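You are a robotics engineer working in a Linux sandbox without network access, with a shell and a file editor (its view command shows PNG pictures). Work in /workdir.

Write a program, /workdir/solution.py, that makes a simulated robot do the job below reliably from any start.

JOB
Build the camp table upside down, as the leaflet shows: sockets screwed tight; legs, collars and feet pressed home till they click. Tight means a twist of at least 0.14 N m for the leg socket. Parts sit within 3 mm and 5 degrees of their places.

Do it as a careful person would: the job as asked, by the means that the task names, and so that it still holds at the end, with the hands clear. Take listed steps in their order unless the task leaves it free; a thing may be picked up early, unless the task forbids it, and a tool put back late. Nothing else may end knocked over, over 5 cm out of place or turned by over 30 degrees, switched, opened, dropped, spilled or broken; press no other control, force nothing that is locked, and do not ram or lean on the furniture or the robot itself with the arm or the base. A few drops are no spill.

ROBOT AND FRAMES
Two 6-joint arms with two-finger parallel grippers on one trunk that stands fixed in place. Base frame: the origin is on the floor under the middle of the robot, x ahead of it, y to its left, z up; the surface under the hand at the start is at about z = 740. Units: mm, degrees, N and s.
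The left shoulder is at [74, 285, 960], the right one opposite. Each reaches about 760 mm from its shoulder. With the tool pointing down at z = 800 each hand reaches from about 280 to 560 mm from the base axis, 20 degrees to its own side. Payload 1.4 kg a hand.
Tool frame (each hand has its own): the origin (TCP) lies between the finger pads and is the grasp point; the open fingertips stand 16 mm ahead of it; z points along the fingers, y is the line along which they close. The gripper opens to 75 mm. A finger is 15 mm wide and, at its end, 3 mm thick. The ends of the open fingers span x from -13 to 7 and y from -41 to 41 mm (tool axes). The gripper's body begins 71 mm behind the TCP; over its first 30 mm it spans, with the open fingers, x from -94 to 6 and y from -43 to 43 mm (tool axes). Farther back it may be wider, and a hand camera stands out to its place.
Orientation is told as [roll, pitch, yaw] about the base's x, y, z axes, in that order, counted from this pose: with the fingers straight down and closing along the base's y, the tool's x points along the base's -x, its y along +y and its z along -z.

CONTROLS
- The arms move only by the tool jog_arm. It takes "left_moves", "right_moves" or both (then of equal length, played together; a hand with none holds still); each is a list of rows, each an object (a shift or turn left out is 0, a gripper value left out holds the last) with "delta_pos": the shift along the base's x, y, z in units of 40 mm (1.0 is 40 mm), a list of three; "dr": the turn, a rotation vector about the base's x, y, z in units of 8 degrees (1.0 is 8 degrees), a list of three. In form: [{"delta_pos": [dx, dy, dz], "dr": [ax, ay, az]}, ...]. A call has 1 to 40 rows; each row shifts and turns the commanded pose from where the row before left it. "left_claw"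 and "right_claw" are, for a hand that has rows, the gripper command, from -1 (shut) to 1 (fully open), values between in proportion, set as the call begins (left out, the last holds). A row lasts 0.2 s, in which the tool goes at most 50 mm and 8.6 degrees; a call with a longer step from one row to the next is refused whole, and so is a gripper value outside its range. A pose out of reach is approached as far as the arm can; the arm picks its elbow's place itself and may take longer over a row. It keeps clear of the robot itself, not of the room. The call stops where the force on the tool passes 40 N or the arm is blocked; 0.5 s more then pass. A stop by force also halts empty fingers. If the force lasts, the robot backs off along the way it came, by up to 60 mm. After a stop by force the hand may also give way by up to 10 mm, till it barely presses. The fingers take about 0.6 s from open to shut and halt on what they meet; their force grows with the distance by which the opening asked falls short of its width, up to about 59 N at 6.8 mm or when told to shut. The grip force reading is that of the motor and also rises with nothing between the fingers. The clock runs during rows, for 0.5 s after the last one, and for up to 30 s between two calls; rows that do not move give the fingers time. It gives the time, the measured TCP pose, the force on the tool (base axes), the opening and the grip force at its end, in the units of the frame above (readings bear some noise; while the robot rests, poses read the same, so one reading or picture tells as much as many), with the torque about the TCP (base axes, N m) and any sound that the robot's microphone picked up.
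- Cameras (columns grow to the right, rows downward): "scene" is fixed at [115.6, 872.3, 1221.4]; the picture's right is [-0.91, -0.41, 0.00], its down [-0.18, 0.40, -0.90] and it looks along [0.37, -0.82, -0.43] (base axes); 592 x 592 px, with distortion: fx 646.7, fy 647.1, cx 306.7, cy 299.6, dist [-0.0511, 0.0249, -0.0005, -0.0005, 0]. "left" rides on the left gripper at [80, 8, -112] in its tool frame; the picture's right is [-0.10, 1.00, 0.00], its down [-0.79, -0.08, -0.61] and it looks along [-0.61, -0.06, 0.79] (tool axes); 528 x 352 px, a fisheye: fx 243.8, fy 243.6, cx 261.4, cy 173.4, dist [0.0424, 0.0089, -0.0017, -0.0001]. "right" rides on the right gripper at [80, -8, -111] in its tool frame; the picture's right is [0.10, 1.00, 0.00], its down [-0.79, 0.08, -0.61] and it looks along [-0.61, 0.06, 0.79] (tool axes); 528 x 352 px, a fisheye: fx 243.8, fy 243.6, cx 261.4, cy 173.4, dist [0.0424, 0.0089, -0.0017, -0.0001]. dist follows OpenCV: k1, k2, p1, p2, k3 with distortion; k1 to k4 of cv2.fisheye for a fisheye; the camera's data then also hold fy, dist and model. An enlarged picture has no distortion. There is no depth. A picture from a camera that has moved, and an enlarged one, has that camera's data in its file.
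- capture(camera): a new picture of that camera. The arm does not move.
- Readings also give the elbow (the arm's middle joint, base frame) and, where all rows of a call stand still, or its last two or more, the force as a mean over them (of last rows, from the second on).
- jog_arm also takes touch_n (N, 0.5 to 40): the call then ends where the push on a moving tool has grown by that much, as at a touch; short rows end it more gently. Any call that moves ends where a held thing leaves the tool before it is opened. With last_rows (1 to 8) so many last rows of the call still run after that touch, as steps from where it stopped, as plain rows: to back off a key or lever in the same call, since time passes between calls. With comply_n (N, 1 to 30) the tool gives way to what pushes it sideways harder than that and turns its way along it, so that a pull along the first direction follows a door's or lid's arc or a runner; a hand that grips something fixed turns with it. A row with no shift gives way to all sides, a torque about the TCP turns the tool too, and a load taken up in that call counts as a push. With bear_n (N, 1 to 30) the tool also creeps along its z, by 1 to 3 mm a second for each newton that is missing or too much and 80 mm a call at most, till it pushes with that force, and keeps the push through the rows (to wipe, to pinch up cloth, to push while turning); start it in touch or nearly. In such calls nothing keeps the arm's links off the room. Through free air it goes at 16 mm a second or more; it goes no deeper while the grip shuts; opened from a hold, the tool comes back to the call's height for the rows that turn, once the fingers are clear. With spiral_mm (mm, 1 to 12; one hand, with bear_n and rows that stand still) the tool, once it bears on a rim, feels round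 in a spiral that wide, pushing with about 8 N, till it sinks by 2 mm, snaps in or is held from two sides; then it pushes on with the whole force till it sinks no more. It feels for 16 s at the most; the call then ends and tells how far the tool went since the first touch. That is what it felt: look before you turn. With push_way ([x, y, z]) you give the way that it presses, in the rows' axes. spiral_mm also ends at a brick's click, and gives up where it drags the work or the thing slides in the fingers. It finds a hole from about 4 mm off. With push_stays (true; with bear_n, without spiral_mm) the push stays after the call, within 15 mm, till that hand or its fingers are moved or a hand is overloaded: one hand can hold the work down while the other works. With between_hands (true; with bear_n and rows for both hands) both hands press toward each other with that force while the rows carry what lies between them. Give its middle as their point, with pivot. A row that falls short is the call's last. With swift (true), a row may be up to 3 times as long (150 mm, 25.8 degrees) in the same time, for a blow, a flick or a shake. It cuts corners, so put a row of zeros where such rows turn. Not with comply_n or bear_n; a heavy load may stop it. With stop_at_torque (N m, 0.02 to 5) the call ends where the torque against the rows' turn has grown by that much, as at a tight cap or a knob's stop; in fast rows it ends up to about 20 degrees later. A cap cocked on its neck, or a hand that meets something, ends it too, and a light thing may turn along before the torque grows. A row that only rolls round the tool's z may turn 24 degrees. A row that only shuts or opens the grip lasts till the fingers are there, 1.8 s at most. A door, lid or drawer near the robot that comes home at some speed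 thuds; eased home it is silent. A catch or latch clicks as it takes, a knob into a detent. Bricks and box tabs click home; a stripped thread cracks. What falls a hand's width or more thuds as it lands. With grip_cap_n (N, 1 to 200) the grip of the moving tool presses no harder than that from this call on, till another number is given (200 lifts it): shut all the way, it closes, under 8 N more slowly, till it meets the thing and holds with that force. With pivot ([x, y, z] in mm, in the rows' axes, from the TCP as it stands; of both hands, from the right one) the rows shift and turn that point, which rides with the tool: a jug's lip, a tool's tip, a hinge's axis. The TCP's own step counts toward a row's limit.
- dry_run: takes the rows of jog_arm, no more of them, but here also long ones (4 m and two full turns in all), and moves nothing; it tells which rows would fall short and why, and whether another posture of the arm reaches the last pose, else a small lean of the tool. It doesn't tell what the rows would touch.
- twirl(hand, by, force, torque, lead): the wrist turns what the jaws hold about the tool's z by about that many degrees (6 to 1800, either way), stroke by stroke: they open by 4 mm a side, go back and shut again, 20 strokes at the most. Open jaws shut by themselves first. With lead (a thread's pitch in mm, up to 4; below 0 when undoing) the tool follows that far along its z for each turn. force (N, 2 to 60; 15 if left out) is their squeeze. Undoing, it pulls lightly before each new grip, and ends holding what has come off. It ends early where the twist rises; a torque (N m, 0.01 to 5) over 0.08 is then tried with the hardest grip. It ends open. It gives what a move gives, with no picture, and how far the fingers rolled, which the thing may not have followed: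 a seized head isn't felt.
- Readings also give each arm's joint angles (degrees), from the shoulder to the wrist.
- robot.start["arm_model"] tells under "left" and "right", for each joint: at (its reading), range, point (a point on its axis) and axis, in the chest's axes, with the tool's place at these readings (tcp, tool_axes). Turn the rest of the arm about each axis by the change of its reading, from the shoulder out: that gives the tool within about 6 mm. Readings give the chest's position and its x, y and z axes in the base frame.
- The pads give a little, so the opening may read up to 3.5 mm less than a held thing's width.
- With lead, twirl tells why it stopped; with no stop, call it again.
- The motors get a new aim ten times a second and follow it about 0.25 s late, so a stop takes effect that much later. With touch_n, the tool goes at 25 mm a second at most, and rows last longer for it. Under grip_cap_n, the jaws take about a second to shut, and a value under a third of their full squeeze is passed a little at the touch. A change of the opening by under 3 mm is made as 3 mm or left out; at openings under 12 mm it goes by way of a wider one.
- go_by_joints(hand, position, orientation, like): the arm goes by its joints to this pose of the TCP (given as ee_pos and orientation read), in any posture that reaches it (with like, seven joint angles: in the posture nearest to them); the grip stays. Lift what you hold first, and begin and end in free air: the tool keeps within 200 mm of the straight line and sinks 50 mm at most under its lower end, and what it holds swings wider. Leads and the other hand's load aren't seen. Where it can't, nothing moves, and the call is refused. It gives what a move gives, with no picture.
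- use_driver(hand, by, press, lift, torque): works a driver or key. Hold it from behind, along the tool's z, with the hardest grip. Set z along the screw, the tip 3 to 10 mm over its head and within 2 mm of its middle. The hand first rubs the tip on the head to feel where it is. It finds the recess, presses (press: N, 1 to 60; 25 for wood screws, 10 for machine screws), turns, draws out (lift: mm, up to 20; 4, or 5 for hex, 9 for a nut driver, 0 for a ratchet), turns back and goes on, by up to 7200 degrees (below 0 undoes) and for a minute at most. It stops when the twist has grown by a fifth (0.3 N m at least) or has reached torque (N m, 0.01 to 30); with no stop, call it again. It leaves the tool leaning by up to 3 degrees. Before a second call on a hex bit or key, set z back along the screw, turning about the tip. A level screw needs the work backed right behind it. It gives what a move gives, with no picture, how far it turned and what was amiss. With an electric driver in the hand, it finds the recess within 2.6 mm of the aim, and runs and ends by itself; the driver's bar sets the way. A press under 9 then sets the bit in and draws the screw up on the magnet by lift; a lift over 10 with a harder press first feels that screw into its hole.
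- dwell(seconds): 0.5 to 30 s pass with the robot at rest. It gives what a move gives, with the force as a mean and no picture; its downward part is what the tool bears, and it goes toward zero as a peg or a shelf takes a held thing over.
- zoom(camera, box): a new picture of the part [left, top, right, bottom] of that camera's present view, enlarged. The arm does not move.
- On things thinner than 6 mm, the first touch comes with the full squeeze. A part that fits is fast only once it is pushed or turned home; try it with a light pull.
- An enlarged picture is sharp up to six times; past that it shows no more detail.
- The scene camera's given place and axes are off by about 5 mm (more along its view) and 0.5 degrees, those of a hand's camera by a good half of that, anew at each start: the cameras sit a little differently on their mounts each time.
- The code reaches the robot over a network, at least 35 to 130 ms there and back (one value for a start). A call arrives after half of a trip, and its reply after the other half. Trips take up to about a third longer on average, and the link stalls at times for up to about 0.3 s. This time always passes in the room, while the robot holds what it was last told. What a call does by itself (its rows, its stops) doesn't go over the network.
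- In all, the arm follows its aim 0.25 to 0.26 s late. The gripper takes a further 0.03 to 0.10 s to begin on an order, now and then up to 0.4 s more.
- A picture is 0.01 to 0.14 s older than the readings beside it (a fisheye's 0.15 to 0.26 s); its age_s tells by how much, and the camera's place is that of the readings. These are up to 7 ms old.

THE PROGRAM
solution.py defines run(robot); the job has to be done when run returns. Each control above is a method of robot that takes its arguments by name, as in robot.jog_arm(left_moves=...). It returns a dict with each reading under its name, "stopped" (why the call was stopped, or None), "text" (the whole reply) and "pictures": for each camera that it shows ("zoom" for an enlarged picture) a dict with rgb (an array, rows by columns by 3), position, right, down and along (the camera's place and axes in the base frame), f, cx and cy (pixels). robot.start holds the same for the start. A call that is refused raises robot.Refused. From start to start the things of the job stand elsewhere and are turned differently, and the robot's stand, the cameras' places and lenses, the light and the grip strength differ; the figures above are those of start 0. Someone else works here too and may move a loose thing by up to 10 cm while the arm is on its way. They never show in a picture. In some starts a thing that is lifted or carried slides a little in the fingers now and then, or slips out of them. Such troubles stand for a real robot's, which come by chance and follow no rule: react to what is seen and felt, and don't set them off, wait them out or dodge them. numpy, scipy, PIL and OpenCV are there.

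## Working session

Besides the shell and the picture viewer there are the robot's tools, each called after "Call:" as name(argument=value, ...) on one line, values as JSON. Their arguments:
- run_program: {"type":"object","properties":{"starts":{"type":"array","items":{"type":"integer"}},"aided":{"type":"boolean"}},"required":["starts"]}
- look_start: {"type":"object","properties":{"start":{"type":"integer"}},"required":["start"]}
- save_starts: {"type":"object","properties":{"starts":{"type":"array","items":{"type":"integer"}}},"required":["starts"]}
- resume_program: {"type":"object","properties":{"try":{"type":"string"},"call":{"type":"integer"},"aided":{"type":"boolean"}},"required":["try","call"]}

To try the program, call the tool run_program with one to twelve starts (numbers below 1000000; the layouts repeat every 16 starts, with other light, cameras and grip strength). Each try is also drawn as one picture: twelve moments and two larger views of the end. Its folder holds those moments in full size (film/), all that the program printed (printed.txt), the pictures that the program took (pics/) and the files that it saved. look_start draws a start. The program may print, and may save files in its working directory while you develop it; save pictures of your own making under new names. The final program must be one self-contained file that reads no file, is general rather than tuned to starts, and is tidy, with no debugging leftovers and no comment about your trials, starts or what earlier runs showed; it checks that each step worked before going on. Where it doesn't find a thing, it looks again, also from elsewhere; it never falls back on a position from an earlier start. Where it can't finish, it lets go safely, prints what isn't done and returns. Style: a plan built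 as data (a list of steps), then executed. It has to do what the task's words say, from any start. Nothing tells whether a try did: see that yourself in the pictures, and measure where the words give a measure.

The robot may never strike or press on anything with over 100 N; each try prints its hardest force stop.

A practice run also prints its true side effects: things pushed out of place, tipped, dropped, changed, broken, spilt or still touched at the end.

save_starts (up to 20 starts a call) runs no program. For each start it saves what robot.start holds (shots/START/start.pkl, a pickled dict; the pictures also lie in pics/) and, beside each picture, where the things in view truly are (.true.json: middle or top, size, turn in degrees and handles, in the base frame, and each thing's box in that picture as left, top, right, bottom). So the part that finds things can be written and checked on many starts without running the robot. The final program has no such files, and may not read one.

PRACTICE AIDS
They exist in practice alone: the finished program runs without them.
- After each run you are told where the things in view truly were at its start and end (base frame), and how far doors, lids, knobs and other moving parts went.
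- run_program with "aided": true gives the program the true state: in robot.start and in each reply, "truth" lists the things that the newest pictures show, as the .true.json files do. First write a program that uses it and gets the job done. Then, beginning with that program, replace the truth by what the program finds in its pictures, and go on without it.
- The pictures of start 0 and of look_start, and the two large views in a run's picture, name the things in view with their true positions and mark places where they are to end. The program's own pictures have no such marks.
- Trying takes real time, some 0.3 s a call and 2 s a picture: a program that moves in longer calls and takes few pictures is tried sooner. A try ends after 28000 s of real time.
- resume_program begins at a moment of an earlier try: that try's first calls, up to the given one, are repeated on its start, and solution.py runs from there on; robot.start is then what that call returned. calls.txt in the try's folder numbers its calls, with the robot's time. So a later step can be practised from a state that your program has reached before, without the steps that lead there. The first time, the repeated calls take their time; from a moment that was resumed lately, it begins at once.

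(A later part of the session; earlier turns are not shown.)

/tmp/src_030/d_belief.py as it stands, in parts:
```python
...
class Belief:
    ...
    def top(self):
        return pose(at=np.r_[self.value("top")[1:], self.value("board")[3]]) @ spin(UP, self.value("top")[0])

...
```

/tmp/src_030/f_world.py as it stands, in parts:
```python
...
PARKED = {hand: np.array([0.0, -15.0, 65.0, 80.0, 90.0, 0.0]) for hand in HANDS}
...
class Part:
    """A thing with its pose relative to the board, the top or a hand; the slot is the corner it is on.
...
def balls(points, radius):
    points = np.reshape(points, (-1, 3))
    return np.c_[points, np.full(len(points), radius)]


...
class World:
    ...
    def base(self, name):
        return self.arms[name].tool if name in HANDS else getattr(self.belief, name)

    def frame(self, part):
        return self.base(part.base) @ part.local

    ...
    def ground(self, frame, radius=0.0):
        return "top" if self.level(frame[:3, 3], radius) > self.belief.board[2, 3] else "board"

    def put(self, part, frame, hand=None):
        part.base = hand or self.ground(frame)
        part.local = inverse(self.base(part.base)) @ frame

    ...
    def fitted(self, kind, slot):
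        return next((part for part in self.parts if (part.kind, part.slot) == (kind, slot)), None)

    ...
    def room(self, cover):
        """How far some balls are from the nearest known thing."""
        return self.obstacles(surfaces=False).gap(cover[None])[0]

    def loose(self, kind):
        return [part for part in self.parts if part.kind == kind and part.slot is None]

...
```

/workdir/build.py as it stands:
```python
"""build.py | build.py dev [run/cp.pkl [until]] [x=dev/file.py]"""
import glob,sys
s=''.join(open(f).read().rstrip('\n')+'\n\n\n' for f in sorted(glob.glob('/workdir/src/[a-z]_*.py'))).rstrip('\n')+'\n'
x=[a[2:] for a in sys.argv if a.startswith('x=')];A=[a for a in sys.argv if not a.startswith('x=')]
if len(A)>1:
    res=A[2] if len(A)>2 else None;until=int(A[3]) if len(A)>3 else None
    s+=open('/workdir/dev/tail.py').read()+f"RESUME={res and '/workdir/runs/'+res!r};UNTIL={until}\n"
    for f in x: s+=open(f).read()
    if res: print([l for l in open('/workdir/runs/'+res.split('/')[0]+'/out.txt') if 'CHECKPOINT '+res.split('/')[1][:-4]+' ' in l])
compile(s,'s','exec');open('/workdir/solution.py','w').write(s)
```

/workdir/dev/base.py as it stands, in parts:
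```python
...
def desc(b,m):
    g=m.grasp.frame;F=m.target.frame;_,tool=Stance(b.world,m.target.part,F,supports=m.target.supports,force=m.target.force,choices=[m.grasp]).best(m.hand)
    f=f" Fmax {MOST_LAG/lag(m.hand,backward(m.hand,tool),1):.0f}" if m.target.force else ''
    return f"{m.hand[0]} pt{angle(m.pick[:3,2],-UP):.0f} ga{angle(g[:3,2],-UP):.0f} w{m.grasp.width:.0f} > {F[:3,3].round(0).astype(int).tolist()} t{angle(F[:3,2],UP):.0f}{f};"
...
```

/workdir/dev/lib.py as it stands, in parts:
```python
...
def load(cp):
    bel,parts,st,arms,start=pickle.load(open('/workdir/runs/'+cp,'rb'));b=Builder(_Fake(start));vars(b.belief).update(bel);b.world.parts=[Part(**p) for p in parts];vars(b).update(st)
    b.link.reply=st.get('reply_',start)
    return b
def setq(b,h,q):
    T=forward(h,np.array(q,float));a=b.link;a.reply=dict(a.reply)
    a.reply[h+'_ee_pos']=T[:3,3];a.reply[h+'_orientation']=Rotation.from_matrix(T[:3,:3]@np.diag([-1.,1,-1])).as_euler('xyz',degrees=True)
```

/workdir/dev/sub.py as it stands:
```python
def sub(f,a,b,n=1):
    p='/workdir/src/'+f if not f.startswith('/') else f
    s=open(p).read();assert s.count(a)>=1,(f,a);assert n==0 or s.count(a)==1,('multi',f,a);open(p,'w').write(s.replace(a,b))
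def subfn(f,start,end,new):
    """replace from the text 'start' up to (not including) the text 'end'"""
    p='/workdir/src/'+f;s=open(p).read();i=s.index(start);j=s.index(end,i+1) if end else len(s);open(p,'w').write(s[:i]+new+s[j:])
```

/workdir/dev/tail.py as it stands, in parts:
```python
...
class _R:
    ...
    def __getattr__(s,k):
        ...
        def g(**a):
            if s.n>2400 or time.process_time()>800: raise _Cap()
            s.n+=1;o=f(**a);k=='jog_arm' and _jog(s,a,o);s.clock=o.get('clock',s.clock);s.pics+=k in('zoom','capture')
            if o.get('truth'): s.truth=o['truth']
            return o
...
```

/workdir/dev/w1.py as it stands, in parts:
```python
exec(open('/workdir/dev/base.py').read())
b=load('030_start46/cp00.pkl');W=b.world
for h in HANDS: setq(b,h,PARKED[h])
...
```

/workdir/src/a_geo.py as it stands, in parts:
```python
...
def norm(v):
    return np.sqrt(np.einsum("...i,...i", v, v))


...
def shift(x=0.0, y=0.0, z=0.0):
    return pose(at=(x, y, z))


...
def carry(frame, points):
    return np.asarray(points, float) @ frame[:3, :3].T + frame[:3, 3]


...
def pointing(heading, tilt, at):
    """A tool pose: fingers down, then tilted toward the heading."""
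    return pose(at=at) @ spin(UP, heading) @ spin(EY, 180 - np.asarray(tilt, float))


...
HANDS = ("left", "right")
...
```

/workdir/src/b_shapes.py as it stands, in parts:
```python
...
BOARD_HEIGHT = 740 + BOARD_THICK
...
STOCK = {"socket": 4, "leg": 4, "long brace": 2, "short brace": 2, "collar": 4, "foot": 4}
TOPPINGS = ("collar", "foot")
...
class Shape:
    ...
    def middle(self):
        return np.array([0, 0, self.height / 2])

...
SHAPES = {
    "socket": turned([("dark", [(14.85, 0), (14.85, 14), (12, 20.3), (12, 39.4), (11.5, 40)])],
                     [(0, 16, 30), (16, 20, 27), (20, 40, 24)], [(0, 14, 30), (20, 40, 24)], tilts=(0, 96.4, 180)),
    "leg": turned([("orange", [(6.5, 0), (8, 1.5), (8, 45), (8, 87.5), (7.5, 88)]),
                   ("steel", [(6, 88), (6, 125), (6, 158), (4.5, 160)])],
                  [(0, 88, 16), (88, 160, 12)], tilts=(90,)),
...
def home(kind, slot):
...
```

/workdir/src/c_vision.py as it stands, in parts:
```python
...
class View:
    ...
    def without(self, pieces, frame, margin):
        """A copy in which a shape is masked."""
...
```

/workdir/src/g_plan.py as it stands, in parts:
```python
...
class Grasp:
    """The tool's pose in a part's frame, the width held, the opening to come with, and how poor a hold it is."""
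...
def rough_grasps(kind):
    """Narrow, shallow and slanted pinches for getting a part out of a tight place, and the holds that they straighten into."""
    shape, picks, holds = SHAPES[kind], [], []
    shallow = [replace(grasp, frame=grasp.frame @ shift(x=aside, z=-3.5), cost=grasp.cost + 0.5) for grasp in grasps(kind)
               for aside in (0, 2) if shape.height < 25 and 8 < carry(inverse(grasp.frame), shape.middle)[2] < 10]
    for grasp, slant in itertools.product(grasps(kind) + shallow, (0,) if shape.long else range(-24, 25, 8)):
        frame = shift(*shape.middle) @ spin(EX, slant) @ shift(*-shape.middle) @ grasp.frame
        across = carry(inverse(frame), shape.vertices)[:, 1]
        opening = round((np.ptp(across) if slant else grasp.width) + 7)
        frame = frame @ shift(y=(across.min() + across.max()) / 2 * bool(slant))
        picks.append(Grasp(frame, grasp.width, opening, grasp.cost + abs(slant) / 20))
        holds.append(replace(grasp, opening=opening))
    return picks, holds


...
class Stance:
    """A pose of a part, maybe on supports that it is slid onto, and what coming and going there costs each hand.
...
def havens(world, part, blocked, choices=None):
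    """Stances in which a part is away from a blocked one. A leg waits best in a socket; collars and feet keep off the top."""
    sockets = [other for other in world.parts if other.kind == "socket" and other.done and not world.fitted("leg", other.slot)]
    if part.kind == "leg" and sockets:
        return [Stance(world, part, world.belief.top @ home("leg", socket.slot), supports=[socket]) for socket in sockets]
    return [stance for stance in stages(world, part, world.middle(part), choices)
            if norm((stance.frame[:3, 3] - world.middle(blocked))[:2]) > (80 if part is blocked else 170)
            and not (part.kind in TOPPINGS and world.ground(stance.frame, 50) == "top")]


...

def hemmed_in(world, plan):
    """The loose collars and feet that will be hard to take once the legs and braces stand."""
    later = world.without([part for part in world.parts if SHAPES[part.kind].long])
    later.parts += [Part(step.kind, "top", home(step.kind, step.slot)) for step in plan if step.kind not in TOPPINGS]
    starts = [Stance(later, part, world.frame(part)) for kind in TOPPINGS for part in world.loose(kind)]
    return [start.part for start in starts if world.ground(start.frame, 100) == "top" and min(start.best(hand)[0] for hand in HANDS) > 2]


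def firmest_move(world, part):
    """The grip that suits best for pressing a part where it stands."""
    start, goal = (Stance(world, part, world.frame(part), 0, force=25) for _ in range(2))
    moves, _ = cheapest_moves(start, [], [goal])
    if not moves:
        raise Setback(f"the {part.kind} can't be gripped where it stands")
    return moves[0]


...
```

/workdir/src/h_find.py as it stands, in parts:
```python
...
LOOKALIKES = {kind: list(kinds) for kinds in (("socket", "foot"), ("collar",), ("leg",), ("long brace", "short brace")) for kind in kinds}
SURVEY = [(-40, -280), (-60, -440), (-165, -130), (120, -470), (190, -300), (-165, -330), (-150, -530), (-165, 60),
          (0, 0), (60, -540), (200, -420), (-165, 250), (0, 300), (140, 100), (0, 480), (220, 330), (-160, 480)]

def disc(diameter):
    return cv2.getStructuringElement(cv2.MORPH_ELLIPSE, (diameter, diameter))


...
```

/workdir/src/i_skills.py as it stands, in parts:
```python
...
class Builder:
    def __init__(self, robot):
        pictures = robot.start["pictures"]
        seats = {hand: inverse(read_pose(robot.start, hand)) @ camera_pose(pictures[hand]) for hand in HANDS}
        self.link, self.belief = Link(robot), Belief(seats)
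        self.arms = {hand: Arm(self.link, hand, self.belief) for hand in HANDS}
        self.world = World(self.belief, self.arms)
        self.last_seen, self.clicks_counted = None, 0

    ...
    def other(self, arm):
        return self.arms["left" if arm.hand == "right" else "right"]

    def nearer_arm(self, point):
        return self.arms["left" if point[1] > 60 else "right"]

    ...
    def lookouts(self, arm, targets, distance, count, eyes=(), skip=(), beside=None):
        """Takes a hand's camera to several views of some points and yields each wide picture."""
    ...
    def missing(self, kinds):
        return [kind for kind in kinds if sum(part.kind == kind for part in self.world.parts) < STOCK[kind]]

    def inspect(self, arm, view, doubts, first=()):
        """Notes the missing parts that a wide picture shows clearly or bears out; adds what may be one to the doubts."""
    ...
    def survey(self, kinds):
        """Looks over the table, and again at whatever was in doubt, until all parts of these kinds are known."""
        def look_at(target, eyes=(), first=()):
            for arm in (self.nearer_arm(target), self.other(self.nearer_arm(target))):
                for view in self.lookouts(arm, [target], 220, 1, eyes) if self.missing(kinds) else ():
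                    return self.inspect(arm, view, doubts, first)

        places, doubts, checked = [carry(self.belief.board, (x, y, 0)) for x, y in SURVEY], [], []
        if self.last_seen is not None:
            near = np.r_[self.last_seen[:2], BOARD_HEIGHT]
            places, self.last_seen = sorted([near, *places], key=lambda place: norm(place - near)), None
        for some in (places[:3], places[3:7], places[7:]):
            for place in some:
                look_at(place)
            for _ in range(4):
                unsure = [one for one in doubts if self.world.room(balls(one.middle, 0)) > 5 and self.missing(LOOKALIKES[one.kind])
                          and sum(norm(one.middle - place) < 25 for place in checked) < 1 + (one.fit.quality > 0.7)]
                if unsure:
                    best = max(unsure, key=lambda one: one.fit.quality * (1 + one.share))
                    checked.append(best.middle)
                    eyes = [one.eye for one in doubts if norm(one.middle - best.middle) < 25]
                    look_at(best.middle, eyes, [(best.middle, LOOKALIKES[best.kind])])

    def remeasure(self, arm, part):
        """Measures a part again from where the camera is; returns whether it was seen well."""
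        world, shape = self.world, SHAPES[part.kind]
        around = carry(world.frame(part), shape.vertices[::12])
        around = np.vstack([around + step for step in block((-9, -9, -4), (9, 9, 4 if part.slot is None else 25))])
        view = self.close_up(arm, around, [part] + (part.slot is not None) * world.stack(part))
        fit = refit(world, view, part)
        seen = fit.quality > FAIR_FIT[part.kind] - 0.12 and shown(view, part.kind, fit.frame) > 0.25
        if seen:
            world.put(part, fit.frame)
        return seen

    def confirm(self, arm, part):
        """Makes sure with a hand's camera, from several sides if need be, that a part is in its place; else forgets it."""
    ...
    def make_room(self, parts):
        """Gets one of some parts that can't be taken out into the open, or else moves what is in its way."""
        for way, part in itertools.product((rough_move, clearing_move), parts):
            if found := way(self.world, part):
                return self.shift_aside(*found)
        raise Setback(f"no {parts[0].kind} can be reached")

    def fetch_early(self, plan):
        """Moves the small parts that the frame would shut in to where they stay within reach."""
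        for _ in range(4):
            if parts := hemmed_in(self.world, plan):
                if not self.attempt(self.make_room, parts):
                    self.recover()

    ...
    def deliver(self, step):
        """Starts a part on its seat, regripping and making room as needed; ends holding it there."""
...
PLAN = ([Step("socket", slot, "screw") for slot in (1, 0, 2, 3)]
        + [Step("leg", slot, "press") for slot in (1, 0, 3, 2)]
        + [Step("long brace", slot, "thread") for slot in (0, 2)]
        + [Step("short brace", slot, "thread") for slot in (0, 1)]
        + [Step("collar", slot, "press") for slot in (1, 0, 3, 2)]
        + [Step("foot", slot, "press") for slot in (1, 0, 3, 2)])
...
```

```bash
cd /workdir; python - <<'EOF'
exec(open('/workdir/dev/sub.py').read())
subfn('g_plan.py','    shallow = [replace(grasp','    for grasp, slant in','''    shallow = [Grasp(pointing(0, tilt, (0, 0, (low + high) / 2)) @ shift(x=aside, z=-12.7), width, width + 14, 0.85)
               for low, high, width in shape.bands for tilt in range(-140, 141, 10) for aside in (0.5, 3.5) if shape.height < 25]
''')
EOF
cat > dev/w2.py <<'EOF'
exec(open('/workdir/dev/base.py').read())
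for cp in sys.argv[1:]:
    b=load(cp+'/cp00.pkl');W=b.world;print('==',cp,{k:sum(p.kind==k for p in W.parts) for k in STOCK},flush=True)
    for h in HANDS: setq(b,h,PARKED[h])
    def shift_aside(part,m):
        print('    aside',part.kind,W.middle(part).round(),desc(b,m),flush=True);W.put(part,m.target.frame);part.slot=m.target.supports[0].slot if m.target.supports else None
    def carry_out(part,m):
        print('    final',part.kind,W.middle(part).round(),desc(b,m),flush=True);return None,None
    b.shift_aside=shift_aside;b.carry_out=carry_out;b.survey=lambda k:None;b.confirm=lambda *a:None
    b.fetch_early(PLAN)
    for step in PLAN:
        t=time.time();p=W.fitted(step.kind,step.slot);H=W.belief.top@home(step.kind,step.slot)
        if step.kind not in TOPPINGS and not os.environ.get('ALL'): p=p or W.loose(step.kind)[0]
        try: p=p or b.deliver(step)[0]
        except Setback as e:
            print('  FAIL',step.kind,step.slot,e);p=(W.loose(step.kind) or [None])[0]
            if p is None: p=Part(step.kind);W.parts.append(p)
        W.put(p,H);p.slot=step.slot;p.done=True
        if time.time()-t>15: print('  slow',round(time.time()-t))
EOF
(OMP_NUM_THREADS=1 python dev/w2.py 030_start46 > /tmp/l.txt 2>&1 & OMP_NUM_THREADS=1 python dev/w2.py 030_start53 >/tmp/s.txt 2>&1; wait); cat /tmp/l.txt /tmp/s.txt; grep -n "collar" runs/030_start53/out.txt | head -12 | cut -c1-200
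```

```text
== 030_start46 {'socket': 4, 'leg': 4, 'long brace': 2, 'short brace': 2, 'collar': 4, 'foot': 4}
    aside collar [220.   7. 750.] r pt70 ga70 w22 > [418, -237, 761] t90;
    final collar [ 319. -154.  756.] l pt20 ga20 w22 > [472, 177, 880] t0 Fmax 23;
    aside collar [ 412. -237.  761.] r pt90 ga90 w22 > [425, -218, 761] t90;
    final collar [ 425. -224.  761.] r pt70 ga70 w22 > [471, -83, 880] t0 Fmax 11;
    final collar [ 377. -277.  756.] r pt40 ga40 w22 > [302, 177, 880] t0 Fmax 14;
    final collar [ 455. -285.  756.] r pt10 ga10 w22 > [301, -83, 880] t0 Fmax 47;
    final foot [ 374. -151.  761.] l pt30 ga30 w23 > [472, 177, 920] t0 Fmax 22;
    final foot [ 350. -214.  761.] r pt20 ga20 w23 > [471, -83, 920] t0 Fmax 24;
    final foot [ 368. -339.  762.] r pt40 ga40 w23 > [302, 177, 920] t0 Fmax 14;
    final foot [ 444. -332.  761.] r pt10 ga10 w23 > [301, -83, 920] t0 Fmax 46;
== 030_start53 {'socket': 4, 'leg': 4, 'long brace': 2, 'short brace': 2, 'collar': 4, 'foot': 4}
    final collar [289. 150. 756.] l pt30 ga30 w22 > [518, 334, 880] t0 Fmax 19;
    final collar [391.  -8. 756.] l pt30 ga30 w22 > [520, 74, 880] t0 Fmax 18;
    final collar [ 515. -119.  756.] l pt50 ga50 w22 > [348, 333, 880] t0 Fmax 33;
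    final collar [ 445. -179.  756.] r pt20 ga20 w22 > [350, 73, 880] t0 Fmax 24;
    final foot [485. -10. 762.] l pt20 ga20 w23 > [518, 334, 920] t0 Fmax 24;
    final foot [ 412. -137.  761.] l pt30 ga30 w23 > [520, 74, 920] t0 Fmax 18;
    final foot [ 499. -170.  761.] l pt50 ga50 w23 > [348, 333, 920] t0 Fmax 27;
    final foot [ 386. -202.  764.] r pt20 ga20 w23 > [350, 73, 920] t0 Fmax 24;
18:[29 45] survey {'socket': 4, 'leg': 4, 'long brace': 2, 'short brace': 2, 'collar': 4, 'foot': 4}
23:[34 49]     identify [ 517.2 -123.6  753.5] ['collar'] -> collar [ 514.4 -122.8  755.6] tilt 0 q0.74
24:[35 49]     identify [ 446.  -184.9  753.5] ['collar'] -> collar [ 443.9 -183.3  755.5] tilt 0 q0.72
27:[38 49]     identify [391.4 -10.2 753.5] ['collar'] -> collar [390.3 -11.2 755.5] tilt 0 q0.69
30:[41 49]     identify [292.1 138.7 753.5] ['collar'] -> collar [289.2 147.1 755.5] tilt 0 q0.91
1274:[1197 2244] perform collar/1
1275:[1197 2244]   press collar/1
1276:[1197 2244]     deliver collar/1
1277:[1197 2244]       route collar [289.2 148.8 756.8] [] 0s
1278:[1197 2244]       route collar [390.1  -9.7 756.8] [M(left ga50+ w22 [-7.3  0.  18.2] S[531.3 278.6 880.8]t0)] 1s
1279:[1197 2244]       grasp <collar board None> M(left ga50+ w22 [-7.3  0.  18.2] S[531.3 278.6 880.8]t0)
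1282:[1201 2261]         remeasure left <collar board None>
```

```bash
cd /workdir; python - <<'EOF'
import pickle,numpy as np
TT=pickle.load(open('dev/TT.pkl','rb'))
for s,L in sorted(TT.items()):
    print(s%16,[(k[0],int(c[0]),int(c[1])) for k,c,t in L if c[0]>95 or c[1]>-150 or c[0]<-150 or c[1]<-430])
EOF
for s in 44 45 46 47 48 49 50 51 52 53 54 55; do grep -m1 CHECKPOINT runs/030_start$s/out.txt; done; cat dev/u3.py; cat dev/replay.py
```

```text
0 [('f', 135, -473), ('s', 81, -454), ('s', 193, -348), ('s', -99, -430)]
1 [('c', 202, -326), ('f', 138, -467), ('s', -189, -358), ('s', -124, -454), ('s', 16, -476), ('s', -37, -452)]
2 [('f', 209, -292), ('s', -171, -110), ('s', -116, -440), ('s', 111, -465)]
3 [('c', -186, -128), ('s', -186, -444), ('s', 69, -454), ('s', -174, -235)]
4 [('s', -181, -243), ('s', -44, -455), ('s', 161, -474)]
5 [('c', -145, -55), ('s', -153, 17), ('s', 41, -475), ('s', 196, -315), ('s', -16, -458)]
8 [('c', -35, -442), ('f', 176, -293), ('s', -199, -186), ('s', 27, -477), ('s', 130, -458)]
9 [('f', 170, -393), ('s', -184, -425), ('s', -34, -456)]
11 [('c', 153, -489), ('f', 173, -398), ('s', -198, -100), ('s', 180, -301)]
12 [('f', -176, -55), ('s', 50, -443), ('s', 186, -288), ('s', -29, -463)]
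13 [('c', 230, -370), ('s', -147, -444), ('s', -46, -437), ('s', 77, -431)]
14 [('c', -167, -41), ('s', -182, -424), ('s', -80, -446), ('s', 174, -423)]
[88 217] CHECKPOINT cp00 pics 71 cpu 173
[83 207] CHECKPOINT cp00 pics 66 cpu 329
[81 190] CHECKPOINT cp00 pics 64 cpu 153
[89 202] CHECKPOINT cp00 pics 73 cpu 163
[231 684] CHECKPOINT cp00 pics 189 cpu 616
[107 251] CHECKPOINT cp00 pics 90 cpu 217
[194 619] CHECKPOINT cp00 pics 158 cpu 526
[117 348] CHECKPOINT cp00 pics 93 cpu 284
[58 130] CHECKPOINT cp00 pics 46 cpu 99
[77 179] CHECKPOINT cp00 pics 60 cpu 135
exec(open('/workdir/dev/replay.py').read())
exec(open('/workdir/dev/s5.py').read().split('\n',1)[1].replace("if __name__=='__main__'","if 0"))
TT=pickle.load(open('/workdir/dev/TT.pkl','rb'))
_id=identify;LOG=[]
def identify(world,view,point,kinds):
    k,f=_id(world,view,point,kinds);LOG.append((view,k,f,point,kinds));return k,f
for run in sys.argv[1:]:
    t0=time.process_time();s=int(run.split('start')[1]);R=Replay(run);b=R.b;b.get_bearings();W=b.world;R.made=R.zooms=0
    T=TT.get(16+s%16) or [(k,np.array(c),t) for k,c,t in truths(s)];doubts=[];views=0;LOG.clear();acc=[]
    _cu=b.close_up
    def cu(arm,points,skip):
        R.want=lens_pixels(arm.lens,carry(inverse(b.belief.camera(arm.hand,arm.joints)),np.mean(points,0)));return _cu(arm,points,skip)
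    b.close_up=cu
    while R.next_hand() and b.missing(STOCK):
        arm=b.arms[R.next_hand()];view=b.look(arm);views+=1;n=len(W.parts);b.inspect(arm,view,doubts);acc+=[views]*(len(W.parts)-n)
    out=[]
    for p,v in zip(W.parts[16:],acc):
        c=carry(inverse(b.belief.board),W.middle(p));tilt=angle(W.frame(p)[:3,2],UP)
        t=min(T,key=lambda t:norm(t[1]-c));ok=norm(t[1]-c)<6 and t[0]==p.kind and abs(t[2]-tilt)<15
        out.append(f"{p.kind[0]}{v}" if ok else f"?{p.kind[0]}{v}{c.round().astype(int).tolist()}t{tilt:.0f}")
    print(run,s%16,'views',views,'zooms',R.zooms,'made',R.made,f'{time.process_time()-t0:.0f}s',*out,'MISSING',b.missing(STOCK),flush=True)
    for d in doubts:
        if W.room(balls(d.middle,0))>5: print('     doubt',d.kind,carry(inverse(b.belief.board),d.middle).round(),f't{angle(d.fit.frame[:3,2],UP):.0f} q{d.fit.quality:.2f} v{d.share:.2f}')
    sheet([(v,k,f.frame,f"{k[0]}{angle(f.frame[:3,2],UP):.0f} q{f.quality:.2f} v{shown(v,k,f.frame):.2f}") for v,k,f,_,_ in LOG[:48]],f'/tmp/id_{s}.png',8,140)
exec(open('/workdir/dev/base.py').read())
from PIL import Image
def picture(f):
    d=json.load(open(f));d['rgb']=np.array(Image.open(f[:-4]+'png').convert('RGB'));return d
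def setpose(b,h,T):
    a=b.link;a.reply=dict(a.reply);a.reply[h+'_ee_pos']=T[:3,3];a.reply[h+'_orientation']=Rotation.from_matrix(T[:3,:3]@np.diag([-1.,1,-1])).as_euler('xyz',degrees=True)
class Replay:
    def __init__(s,run):
        s.dir=d='/workdir/runs/'+run;s.files=sorted(glob.glob(d+'/pics/*.json'),key=lambda f:int(f.split('/')[-1].split('_')[0]))
        first={h:picture(f'{d}/pics/000_{h}.json') for h in HANDS};s.files=[f for f in s.files if '/000_' not in f]
        calls=[l.split() for l in open(d+'/calls.txt') if l[0].isdigit()];shots=[int(c[0]) for c in calls if c[3] in('capture','zoom')]
        jogs=[l.split() for l in open(d+'/jog.txt')];s.seats={};s.calls=dict(zip(s.files,shots))
        for h in HANDS:
            for f,n in zip(s.files,shots):
                js=[j for j in jogs if j[1]==h and int(j[0])<n]
                if f.endswith(h+'.json') and js: s.seats[h]=inverse(forward(h,np.array(js[-1][-6:],float)))@camera_pose(json.load(open(f)));break
        start={'pictures':first}
        class L: reply=start
        class B: link=L
        for h in HANDS: setpose(B,h,camera_pose(first[h])@inverse(s.seats[h]))
        start={**B.link.reply,'left_grip_width':74.9,'right_grip_width':74.9}
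        s.b=b=Builder(_Fake(start));b.link.call=s.call;s.k=-1;s.made=s.zooms=0
        b.lookouts=lambda arm,t,dist,count,*a,**k:(b.look(arm) for _ in range(count) if s.next_hand()==arm.hand)
        for a in b.arms.values(): a.follow=lambda *a:None
        ends=[int(l[1:].split()[0]) for l in open(d+'/out.txt') if 'CHECKPOINT' in l or 'CAPPED' in l or 'fetch_early' in l and 0]
        s.end=ends[0]
    def next_wide(s): return next((k for k in range(s.k+1,len(s.files)) if 'zoom' not in s.files[k]),None)
    def next_hand(s):
        k=s.next_wide();return None if k is None or s.calls[s.files[k]]>s.end else s.files[k].split('_')[-1][:-5]
    def call(s,control,camera,box=None):
        if control=='capture':
            s.k=s.next_wide();assert camera in s.files[s.k],(camera,s.files[s.k]);s.wide=p=picture(s.files[s.k])
            if camera!='scene':
                setpose(s.b,camera,camera_pose(p)@inverse(s.seats[camera]))
                if s.b.belief.state.any() and s.k>3: setq(s.b,'left' if camera=='right' else 'right',PARKED['left'])
            return {'pictures':{camera:p}}
        s.zooms+=1;box=np.array(box,float);mid=(box[:2]+box[2:])/2;half=(box[2]-box[0])/2
        ray=camera_pose(s.wide)[:3,:3]@lens_rays(s.wide,getattr(s,'want',mid));best=(1e9,None)
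        for f in s.files[s.k+1:s.next_wide()]:
            z=json.load(open(f));u=lens_pixels(z,ray@camera_pose(z)[:3,:3]);e=np.abs(u-264).max()
            if e<best[0]: best=(e,f)
        if best[0]<150: return {'pictures':{'zoom':picture(best[1])}}
        s.made+=1;r=lens_rays(s.wide,np.array([box[:2],box[2:],box[[0,3]],box[[2,1]]]));r=r[:,:2]/np.maximum(r[:,2:],0.15);lo,hi=r.min(0),r.max(0);f=528/(hi-lo).max()
        p={k:s.wide[k] for k in('position','right','down','along')};p.update(f=f,cx=264-f*(lo+hi)[0]/2,cy=264-f*(lo+hi)[1]/2)
        g=np.stack(np.meshgrid(np.arange(528.),np.arange(528.)),-1);u=lens_pixels(s.wide,lens_rays(p,g)).astype(np.float32)
        p['rgb']=cv2.remap(s.wide['rgb'],u[...,0],u[...,1],cv2.INTER_CUBIC);return {'pictures':{'zoom':p}}
```

```bash
cd /workdir; cat > /tmp/ed.py <<'EOF'
exec(open('/workdir/dev/sub.py').read())
subfn('h_find.py','SURVEY = [','\n\ndef disc','''SURVEY = [[(-40, -280), (-60, -440), (-165, -130)],
          [(120, -470), (195, -300), (-165, -330), (195, -390)],
          [(205, -290), (-165, 60), (-150, -530), (195, -345), (60, -540), (0, -200)],
          [(0, 0), (-165, 250), (0, 300), (140, 100), (0, 480), (220, 330), (-160, 480)]]
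''')
subfn('i_skills.py','        def look_at(target, eyes=(), first=()):','    def remeasure','''        def look_at(target, eyes=(), first=()):
            eyes = [*eyes, *(eye for place, eye in self.surveyed if norm(place - target) < 50)]
            for arm in (self.nearer_arm(target), self.other(self.nearer_arm(target))):
                for view in self.lookouts(arm, [target], 220, 1, eyes) if self.missing(kinds) else ():
                    self.surveyed.append((target, view.frame[:3, 3]))
                    return self.inspect(arm, view, doubts, first)

        rounds, doubts, checked = [list(carry(self.belief.board, np.c_[some, np.zeros(len(some))])) for some in SURVEY], [], []
        if self.last_seen is not None:
            near, self.last_seen = np.r_[self.last_seen[:2], BOARD_HEIGHT], None
            places = sorted(sum(rounds, [near]), key=lambda place: norm(place - near))
            rounds = [places[:1], places[1:4], places[4:9], places[9:]]
        for places in rounds:
            for place in places:
                look_at(place)
            for _ in range(4):
                unsure = [one for one in doubts if self.world.room(balls(one.middle, 0)) > 5 and self.missing(LOOKALIKES[one.kind])
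                          and sum(norm(one.middle - place) < 25 for place in checked) < 1 + (one.fit.quality > 0.7)]
                if unsure:
                    best = max(unsure, key=lambda one: one.fit.quality * (1 + one.share))
                    checked.append(best.middle)
                    eyes = [one.eye for one in doubts if norm(one.middle - best.middle) < 25]
                    look_at(best.middle, eyes, [(best.middle, LOOKALIKES[best.kind])])

''')
sub('i_skills.py','self.last_seen, self.clicks_counted = None, 0','self.last_seen, self.surveyed, self.clicks_counted = None, [], 0')
sub('i_skills.py','''                return self.shift_aside(*found)
''','''                return self.shift_aside(*found)
        for part in parts:
            self.confirm(self.nearer_arm(self.world.middle(part)), part)
''')
subfn('g_plan.py','def hemmed_in(','def firmest_move','''def hemmed_in(world, plan):
    """The loose collars and feet that the top may sweep away, or that will be hard to take once the legs and braces stand."""
    later = world.without([part for part in world.parts if SHAPES[part.kind].long])
    later.parts += [Part(step.kind, "top", home(step.kind, step.slot)) for step in plan if step.kind not in TOPPINGS]
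    starts = [Stance(later, part, world.frame(part)) for kind in TOPPINGS for part in world.loose(kind)]
    return [start.part for start in starts if world.ground(start.frame, 38) == "top"
            or world.ground(start.frame, 100) == "top" and min(start.best(hand)[0] for hand in HANDS) > 2]


''')
sub('/workdir/dev/tail.py','s.n>2400 or time.process_time()>800','s.n>2600 or time.process_time()>1100')
EOF
python /tmp/ed.py; (OMP_NUM_THREADS=1 timeout 500 python dev/t20.py 16 17 18 19 20 21 > /tmp/l.txt 2>&1 & OMP_NUM_THREADS=1 timeout 500 python dev/t20.py 24 25 27 28 29 30 >/tmp/s.txt 2>&1; wait); cat /tmp/l.txt /tmp/s.txt | grep -E "start|FAIL|slow|aside (collar|foot)|Error|line"
```

```text
start 16 (435, 50)
  FAIL collar 2 no collar can be found
start 17 (435, 100)
  FAIL collar 2 no collar can be found
start 18 (535, 0)
    aside foot [ 553. -193.  762.] r pt20 ga20 w23 > [470, -273, 751] t0;
    aside collar [ 557. -239.  757.] r pt50 ga50 w22 > [405, 221, 751] t0;
    aside foot [ 470. -273.  762.] r pt0 ga0 w23 > [418, -221, 751] t0;
start 19 (485, 0)
    aside foot [ 515. -212.  762.] r pt50 ga50 w23 > [368, 234, 751] t0;
start 20 (535, 100)
    aside collar [468. -89. 757.] r pt30 ga30 w22 > [418, -225, 751] t0;
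  FAIL socket 3 no socket can be found
start 21 (435, 200)
    aside collar [290. 145. 757.] r pt30 ga30 w22 > [344, -151, 751] t0;
start 24 (485, 50)
    aside foot [ 515. -162.  762.] r pt50 ga50 w23 > [368, 284, 751] t0;
start 25 (385, 100)
    aside foot [380. -88. 762.] r pt0 ga0 w23 > [307, -173, 751] t0;
start 27 (435, 0)
  slow 19
start 28 (535, -50)
    aside collar [ 476. -241.  757.] r pt50 ga50 w22 > [405, 197, 751] t0;
    aside collar [ 390. -202.  757.] r pt0 ga0 w22 > [405, -284, 751] t0;
start 29 (385, 0)
    aside foot [ 460. -196.  762.] l pt50 ga50 w23 > [502, 234, 751] t0;
start 30 (385, 50)
    aside collar [218.   9. 751.] r pt71 ga70 w22 > [417, -236, 762] t90;
    aside collar [ 411. -236.  762.] r pt90 ga90 w22 > [424, -217, 762] t90;
  FAIL collar 2 no collar can be found
```

```bash
cd /workdir; sed -i 's/world.ground(stance.frame, 50) == "top"/world.ground(stance.frame, 65) == "top"/' src/g_plan.py; grep -H -E "FAILED" runs/030_start{49,54,55}/out.txt | cut -c1-150; n=$(grep -m1 "FAILED.*foot" runs/030_start49/out.txt | sed 's/\[\([0-9]*\).*/\1/'); W=190 dev/o 030_start49 $((n-85)) $n all | grep -v -E "fit leg|identify|obs " | cut -c1-170 | head -120
```

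```text
runs/030_start49/out.txt:[1258 2158] FAILED _perform2 foot/0 the foot didn't go on
runs/030_start54/out.txt:[1152 1991] FAILED _perform2 foot/1 a foot isn't where it should be
runs/030_start55/out.txt:[829 1492] FAILED _perform2 long brace/0 the left arm was stopped: stopped in row 5 (left hand): the held thing left the tool
runs/030_start55/out.txt:[841 1508]   FAILED g left a long brace isn't where it should be
runs/030_start55/out.txt:[939 1745] FAILED _perform2 long brace/0 the long brace is stuck on the legs
runs/030_start55/out.txt:[954 1779] FAILED _perform2 long brace/0 a pose is out of the right arm's reach
runs/030_start55/out.txt:[1286 2238] FAILED _perform2 foot/1 the foot didn't click
runs/030_start55/out.txt:[1375 2338] FAILED _perform2 foot/0 the foot didn't go on
[1173 2057] . press [533.7 191.4 941.3] lag [ -3.5 7.4 -0. -15.9 -6.1 -42.3] F [-2.5 0.7 8.9] Mz 0.02 w 21.1
[1174 2058] . press [533.2 191.1 940.5] lag [ -4.4 10.1 -0.1 -22.2 -7.4 -55.7] F [-2.3 0.2 11.6] Mz -0.03 w 21.1
[1175 2059] . press [532.8 191.3 939.3] lag [ -5.6 12.4 0.2 -29.1 -9. -68.5] F [-1.1 0.4 13.6] Mz -0.02 w 21.1 heard: snap
[1175 2059] = True
[1175 2059] release left <foot left 1> [539.7 196. 921. ]
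[1176 2060] . ease [534. 192.1 942.9] lag [-0.4 0.6 0.3 -1.4 -0.8 -3.5] F [-0.6 -1.3 0.2] Mz 0.03 w 21.1
[1177 2062] . grip [534.3 191.9 942.9] lag [-0.4 0.6 0.4 -1.7 -0.6 -3.5] F [-0.1 -1.3 0.5] Mz 0.03 w 37.1
[1178 2063] CHECKPOINT cp17 pics 303 cpu 448
[1178 2063] perform foot/0
[1178 2063] press foot/0
[1178 2063] deliver foot/0
[1178 2063] route foot [ 512.9 -226.7 762.4] [M(right ga20+ w23 [-3.2 0. 27.2] S[454.3 -49.6 921. ]t0)] 3s
[1178 2063] grasp <foot board None> M(right ga20+ w23 [-3.2 0. 27.2] S[454.3 -49.6 921. ]t0)
[1179 2067] . grip [348. 83.2 964.8] lag [-0.1 0.1 0. -0.6 -0.1 -0.7] F [ 0.1 -0.6 -0.3] Mz -0.05 w 36.4
[1182 2078] remeasure right <foot board None>
[1183 2078] refit foot [ 512.9 -226.6 762.5] tilt 1.2 q0.88 v1.0 moved [ 0.1 -0.5 0.7 0. 0.1 0.1]
[1183 2078] = True
[1187 2086] . grip [ 508.3 -225.9 778.1] lag [-0.3 -0.4 -0. 1.1 -0.4 0.5] F [-2.1 -0.3 0.3] Mz 0.03 w 18.5
[1188 2087] place right <foot right None> S[454.3 -49.6 921. ]t0
[1190 2091] measure_hold right <foot right None>
[1191 2091] fit foot [453.6 -51.4 978.6] tilt 0.2 q0.60 n55 moved [-0.1 0. -0. 1.1 0.4 0.8]
[1194 2095] gauge right <foot right None> [<leg top 0>]
[1198 2098] fit foot [452.2 -49.9 948.7] tilt 0.6 q0.74 n93 moved [ 0.6 0.1 -0.1 -1.5 0.1 1.4]
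[1198 2098] sd [ 6.3 6.5 14.9 2.3 2.1 7.2] eyes [-205. 222. 145.] [-94. -66. 101.]
[1198 2098] = [[ 0.1 -0. ]
[1200 2102] seek [452. -51.5 960.4] [[454.3 -49.7 935. ]] 6 [[ 0.1 -0. ]
[1201 2103] . seek [452.1 -49.7 958.8] lag [-0.1 0.2 -0.2 -0.1 -1.7 -2. ] F [1.4 1.5 2.8] Mz 0.02 w 18.7
[1202 2104] . seek [452.1 -50.2 958.5] lag [-0.4 0.4 -0.1 -0.7 -1.6 -3. ] F [0.2 1.2 2.8] Mz -0.03 w 18.7
[1203 2105] . seek [451.7 -49.9 958.4] lag [-0.5 0.7 -0.3 -1. -2.3 -4.5] F [0.5 0.2 1.9] Mz 0.0 w 18.7
[1204 2106] . seek [451.3 -50.2 958.1] lag [-0.6 1. -0.3 -1.2 -2.3 -5.6] F [-0.1 -0.4 2.5] Mz 0.0 w 18.7
[1205 2107] . seek [451.2 -49.9 957.9] lag [-0.8 1.1 -0.3 -1.8 -3.1 -6.8] F [-2. -1.5 1.6] Mz 0.01 w 18.7
[1206 2108] . seek [452.5 -51.2 958.3] lag [-0.9 1.3 -0.2 -3. -2.2 -8.6] F [-1.4 0. 1. ] Mz -0.02 w 18.7
[1207 2109] . seek [451.4 -50.2 957.8] lag [-1. 1.7 -0.3 -3.7 -3. -9.6] F [ 0. -0.8 2.7] Mz 0.0 w 18.7
[1208 2110] . seek [452.4 -51.3 957.9] lag [ -1.3 1.9 -0.1 -4.7 -3.7 -11. ] F [-0.4 0.1 4.3] Mz 0.0 w 18.7
[1209 2111] . seek [452. -50. 958.] lag [ -1.2 1.8 -0.3 -4.3 -3.4 -12.7] F [-1. -1.3 3. ] Mz 0.0 w 18.7
[1210 2112] . seek [451.8 -50.6 957.8] lag [ -1.5 2.5 -0.2 -6.6 -4.7 -13.5] F [0.9 0.2 3.7] Mz 0.01 w 18.7
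[1211 2113] . seek [452.5 -51.6 957.9] lag [ -1.6 2.3 -0.1 -4.3 -3.6 -13.6] F [-0.8 -0.3 3.9] Mz -0.04 w 18.7
[1212 2114] . seek [451.4 -49.8 958.4] lag [ -1.7 2.7 -0.1 -6.1 -3.4 -14.1] F [3. 1.7 7.1] Mz 0.02 w 18.7
[1213 2114] . seek [452.2 -51.6 958.4] lag [-1. 1.3 -0. -2.7 -3.5 -7.3] F [-0.2 0.1 0.9] Mz -0.03 w 18.7
[1213 2114] = False
[1214 2116] . ease [452.1 -49.9 959.4] lag [-0.2 0.2 -0. 0.1 -1.7 -1. ] F [1.5 0. 0.5] Mz -0.02 w 18.7
[1215 2117] gauge right <foot right None> [<leg top 0>]
[1219 2118] fit foot [454. -48.7 950.6] tilt 1.0 q0.78 n87 moved [-0.2 1.1 -0.1 0.1 -0.3 0.4]
[1219 2118] sd [ 6. 6.6 14.9 2.3 2. 6.6] eyes [-209. 222. 143.] [-94. -65. 100.]
[1219 2118] = [[ 0.1 -0. ]
[1221 2121] seek [452.1 -51.5 959.9] [[454.9 -50. 935. ]] 6 [[ 0.1 -0. ]
[1222 2122] . seek [453.5 -51.5 959.7] lag [-0.3 0.2 0. -1.4 0.1 -3.3] F [0.4 0.7 0.1] Mz -0.04 w 18.7
[1223 2123] . seek [452.7 -50.9 959.3] lag [-0.6 0.5 -0.1 -2.1 -0.9 -4.4] F [0.7 1.6 1.7] Mz -0.02 w 18.7
[1224 2124] . seek [451.1 -51. 958.2] lag [-0.4 0.5 -0.2 -1.5 -1.5 -4.8] F [ 0.4 -0.1 2.4] Mz 0.0 w 18.7
[1225 2125] . seek [451.4 -51.4 958. ] lag [-0.7 0.7 -0.1 -2.5 -1.5 -6. ] F [0.2 0.6 2. ] Mz 0.0 w 18.7
[1226 2126] . seek [451.1 -51.3 957.9] lag [-1. 1.2 -0.1 -3. -2.1 -7.4] F [0.7 0.8 2.9] Mz -0.04 w 18.7
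[1227 2127] . seek [452.4 -52.4 958.6] lag [-0.6 1. 0. -3.6 -1. -8.1] F [3.7 2.2 2.8] Mz 0.03 w 18.7
[1228 2128] . seek [450.8 -50.4 958.4] lag [-0.9 1.1 -0.3 -3. -1.9 -7.9] F [0.9 1. 2. ] Mz -0.01 w 18.7
[1229 2129] . seek [451.9 -52.5 958.6] lag [-0.9 1.2 -0.3 -3. -1.6 -8.1] F [-0.4 -0.2 0.3] Mz -0.05 w 18.7
[1230 2130] . seek [451.2 -50.8 958.2] lag [-0.8 1. 0.1 -1.6 -1.2 -7.7] F [-0.7 -0.4 0.9] Mz 0.04 w 18.7
[1231 2131] . seek [451.7 -51.5 958.4] lag [-1. 1.3 0.1 -4.1 -2.1 -7.9] F [1. 0.3 1.9] Mz 0.02 w 18.7
[1232 2132] . seek [452.3 -51.8 958.3] lag [-0.6 0.7 -0.2 -2.2 -2. -7.8] F [-0.7 -1.2 1.1] Mz -0.01 w 18.7
[1233 2133] . seek [450.8 -50. 958.2] lag [-0.6 1.3 0. -3.6 -1.8 -7.6] F [-1.8 -1.6 0.9] Mz 0.01 w 18.7
[1234 2134] . seek [452. -52.1 958.4] lag [-0.8 1.2 0.1 -3.6 -3.4 -7.9] F [1.3 1.2 4. ] Mz 0.0 w 18.7
[1234 2134] = False
[1235 2135] . ease [452.3 -51.1 960.2] lag [-0.2 0.2 -0.1 -0.3 -1. -1.8] F [ 0.1 -0.3 -1.3] Mz -0.03 w 18.7
[1236 2136] gauge right <foot right None> [<leg top 0>]
[1240 2138] fit foot [454.6 -48.1 951.3] tilt 0.4 q0.78 n86 moved [ 0.1 0.4 -0.1 -0.2 1. -0.1]
[1240 2138] sd [ 6.1 6.2 14.8 2.4 2.1 6.5] eyes [-210. 221. 144.] [-95. -66. 99.]
[1240 2138] = [[ 0.1 -0. ]
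[1243 2142] seek [452.3 -52.3 960. ] [[455.2 -49.8 935. ]] 6 [[ 0.1 -0. ]
[1244 2144] . seek [452.5 -52.2 961.2] lag [-0.3 0.5 -0.1 -0.2 -0.1 -4.7] F [0.3 0.8 2.4] Mz 0.01 w 18.7
[1245 2144] . seek [452.4 -52. 961. ] lag [-0.5 0.9 0.2 -0.8 -0.7 -6. ] F [-0.2 -1. 2.2] Mz 0.03 w 18.7
[1246 2146] . seek [453.1 -52.6 960.9] lag [-0.6 1.1 0.1 -2.2 -0.7 -7.4] F [-0.1 0.2 3.5] Mz 0.02 w 18.7
[1247 2147] . seek [452.1 -51.1 961. ] lag [-0.8 1.5 0.1 -2.4 -2.5 -8.9] F [4.3 1.7 5.5] Mz 0.03 w 18.7
[1248 2148] . seek [453.2 -53.1 960.3] lag [-1. 1.8 0.1 -4.2 -1.7 -9.7] F [ 0. -0.5 4. ] Mz -0.01 w 18.7
[1249 2149] . seek [452. -51.2 958.7] lag [-0.8 1.1 -0.1 -2.8 -3.1 -8.1] F [-1. -0.3 0.5] Mz 0.0 w 18.7
[1250 2150] . seek [451.6 -50.6 958.3] lag [-0.9 1.2 0.1 -3. -3.9 -7.7] F [ 0.3 -0.3 1.1] Mz 0.01 w 18.7
[1251 2151] . seek [452.3 -51.5 958.1] lag [-0.9 1.2 0.2 -3. -4.5 -7.5] F [0.9 1.1 2.1] Mz 0.01 w 18.7
[1252 2152] . seek [452.1 -51.2 958.1] lag [-0.7 1. 0.1 -2.3 -2.8 -7.5] F [-1.5 -1.2 1.6] Mz 0.01 w 18.7
[1253 2153] . seek [452. -52.4 958.1] lag [-1.2 1.5 0.1 -4.3 -3.3 -7.5] F [-2.1 -1.3 -1.2] Mz -0.03 w 18.7
[1254 2154] . seek [452.6 -52.1 958.1] lag [-0.8 1. 0.1 -1.8 -3.4 -7.5] F [-1.7 -0.8 1.2] Mz 0.0 w 18.7
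[1255 2155] . seek [450.9 -49.8 958.6] lag [-0.9 1.6 0.1 -3. -3.7 -8. ] F [ 0.4 -0.1 0.6] Mz 0.04 w 18.7
[1256 2156] . seek [451.9 -52.4 958.1] lag [-1.3 1.5 0.1 -2.7 -5.5 -7.5] F [-2. -1.2 -0.1] Mz -0.04 w 18.7
[1256 2156] = False
[1257 2157] . ease [452. -49.3 959.8] lag [-0.4 0.4 -0. -0.1 -3.1 -1.7] F [-0.1 -0.9 -0.8] Mz 0.04 w 18.7
[1258 2158] SETBACK the foot didn't go on
[1258 2158] FAILED _perform2 foot/0 the foot didn't go on
[1258 2158] recover
[1258 2158] free_hand right
```

```bash
cd /workdir && wc -l src/*.py && python build.py dev && python -c "import ast;ast.parse(open('solution.py').read())" && ls runs | tail -15 && df -h /workdir | tail -1
```

```text
   203 src/a_geo.py
   146 src/b_shapes.py
   391 src/c_vision.py
   174 src/d_belief.py
   239 src/e_arm.py
   232 src/f_world.py
   418 src/g_plan.py
   147 src/h_find.py
   561 src/i_skills.py
  2511 total
028_start43
029_start0
029_start11
030_start44
030_start45
030_start46
030_start47
030_start48
030_start49
030_start50
030_start51
030_start52
030_start53
030_start54
030_start55
/dev/vda        252G  9.3G   72G  12% /
```

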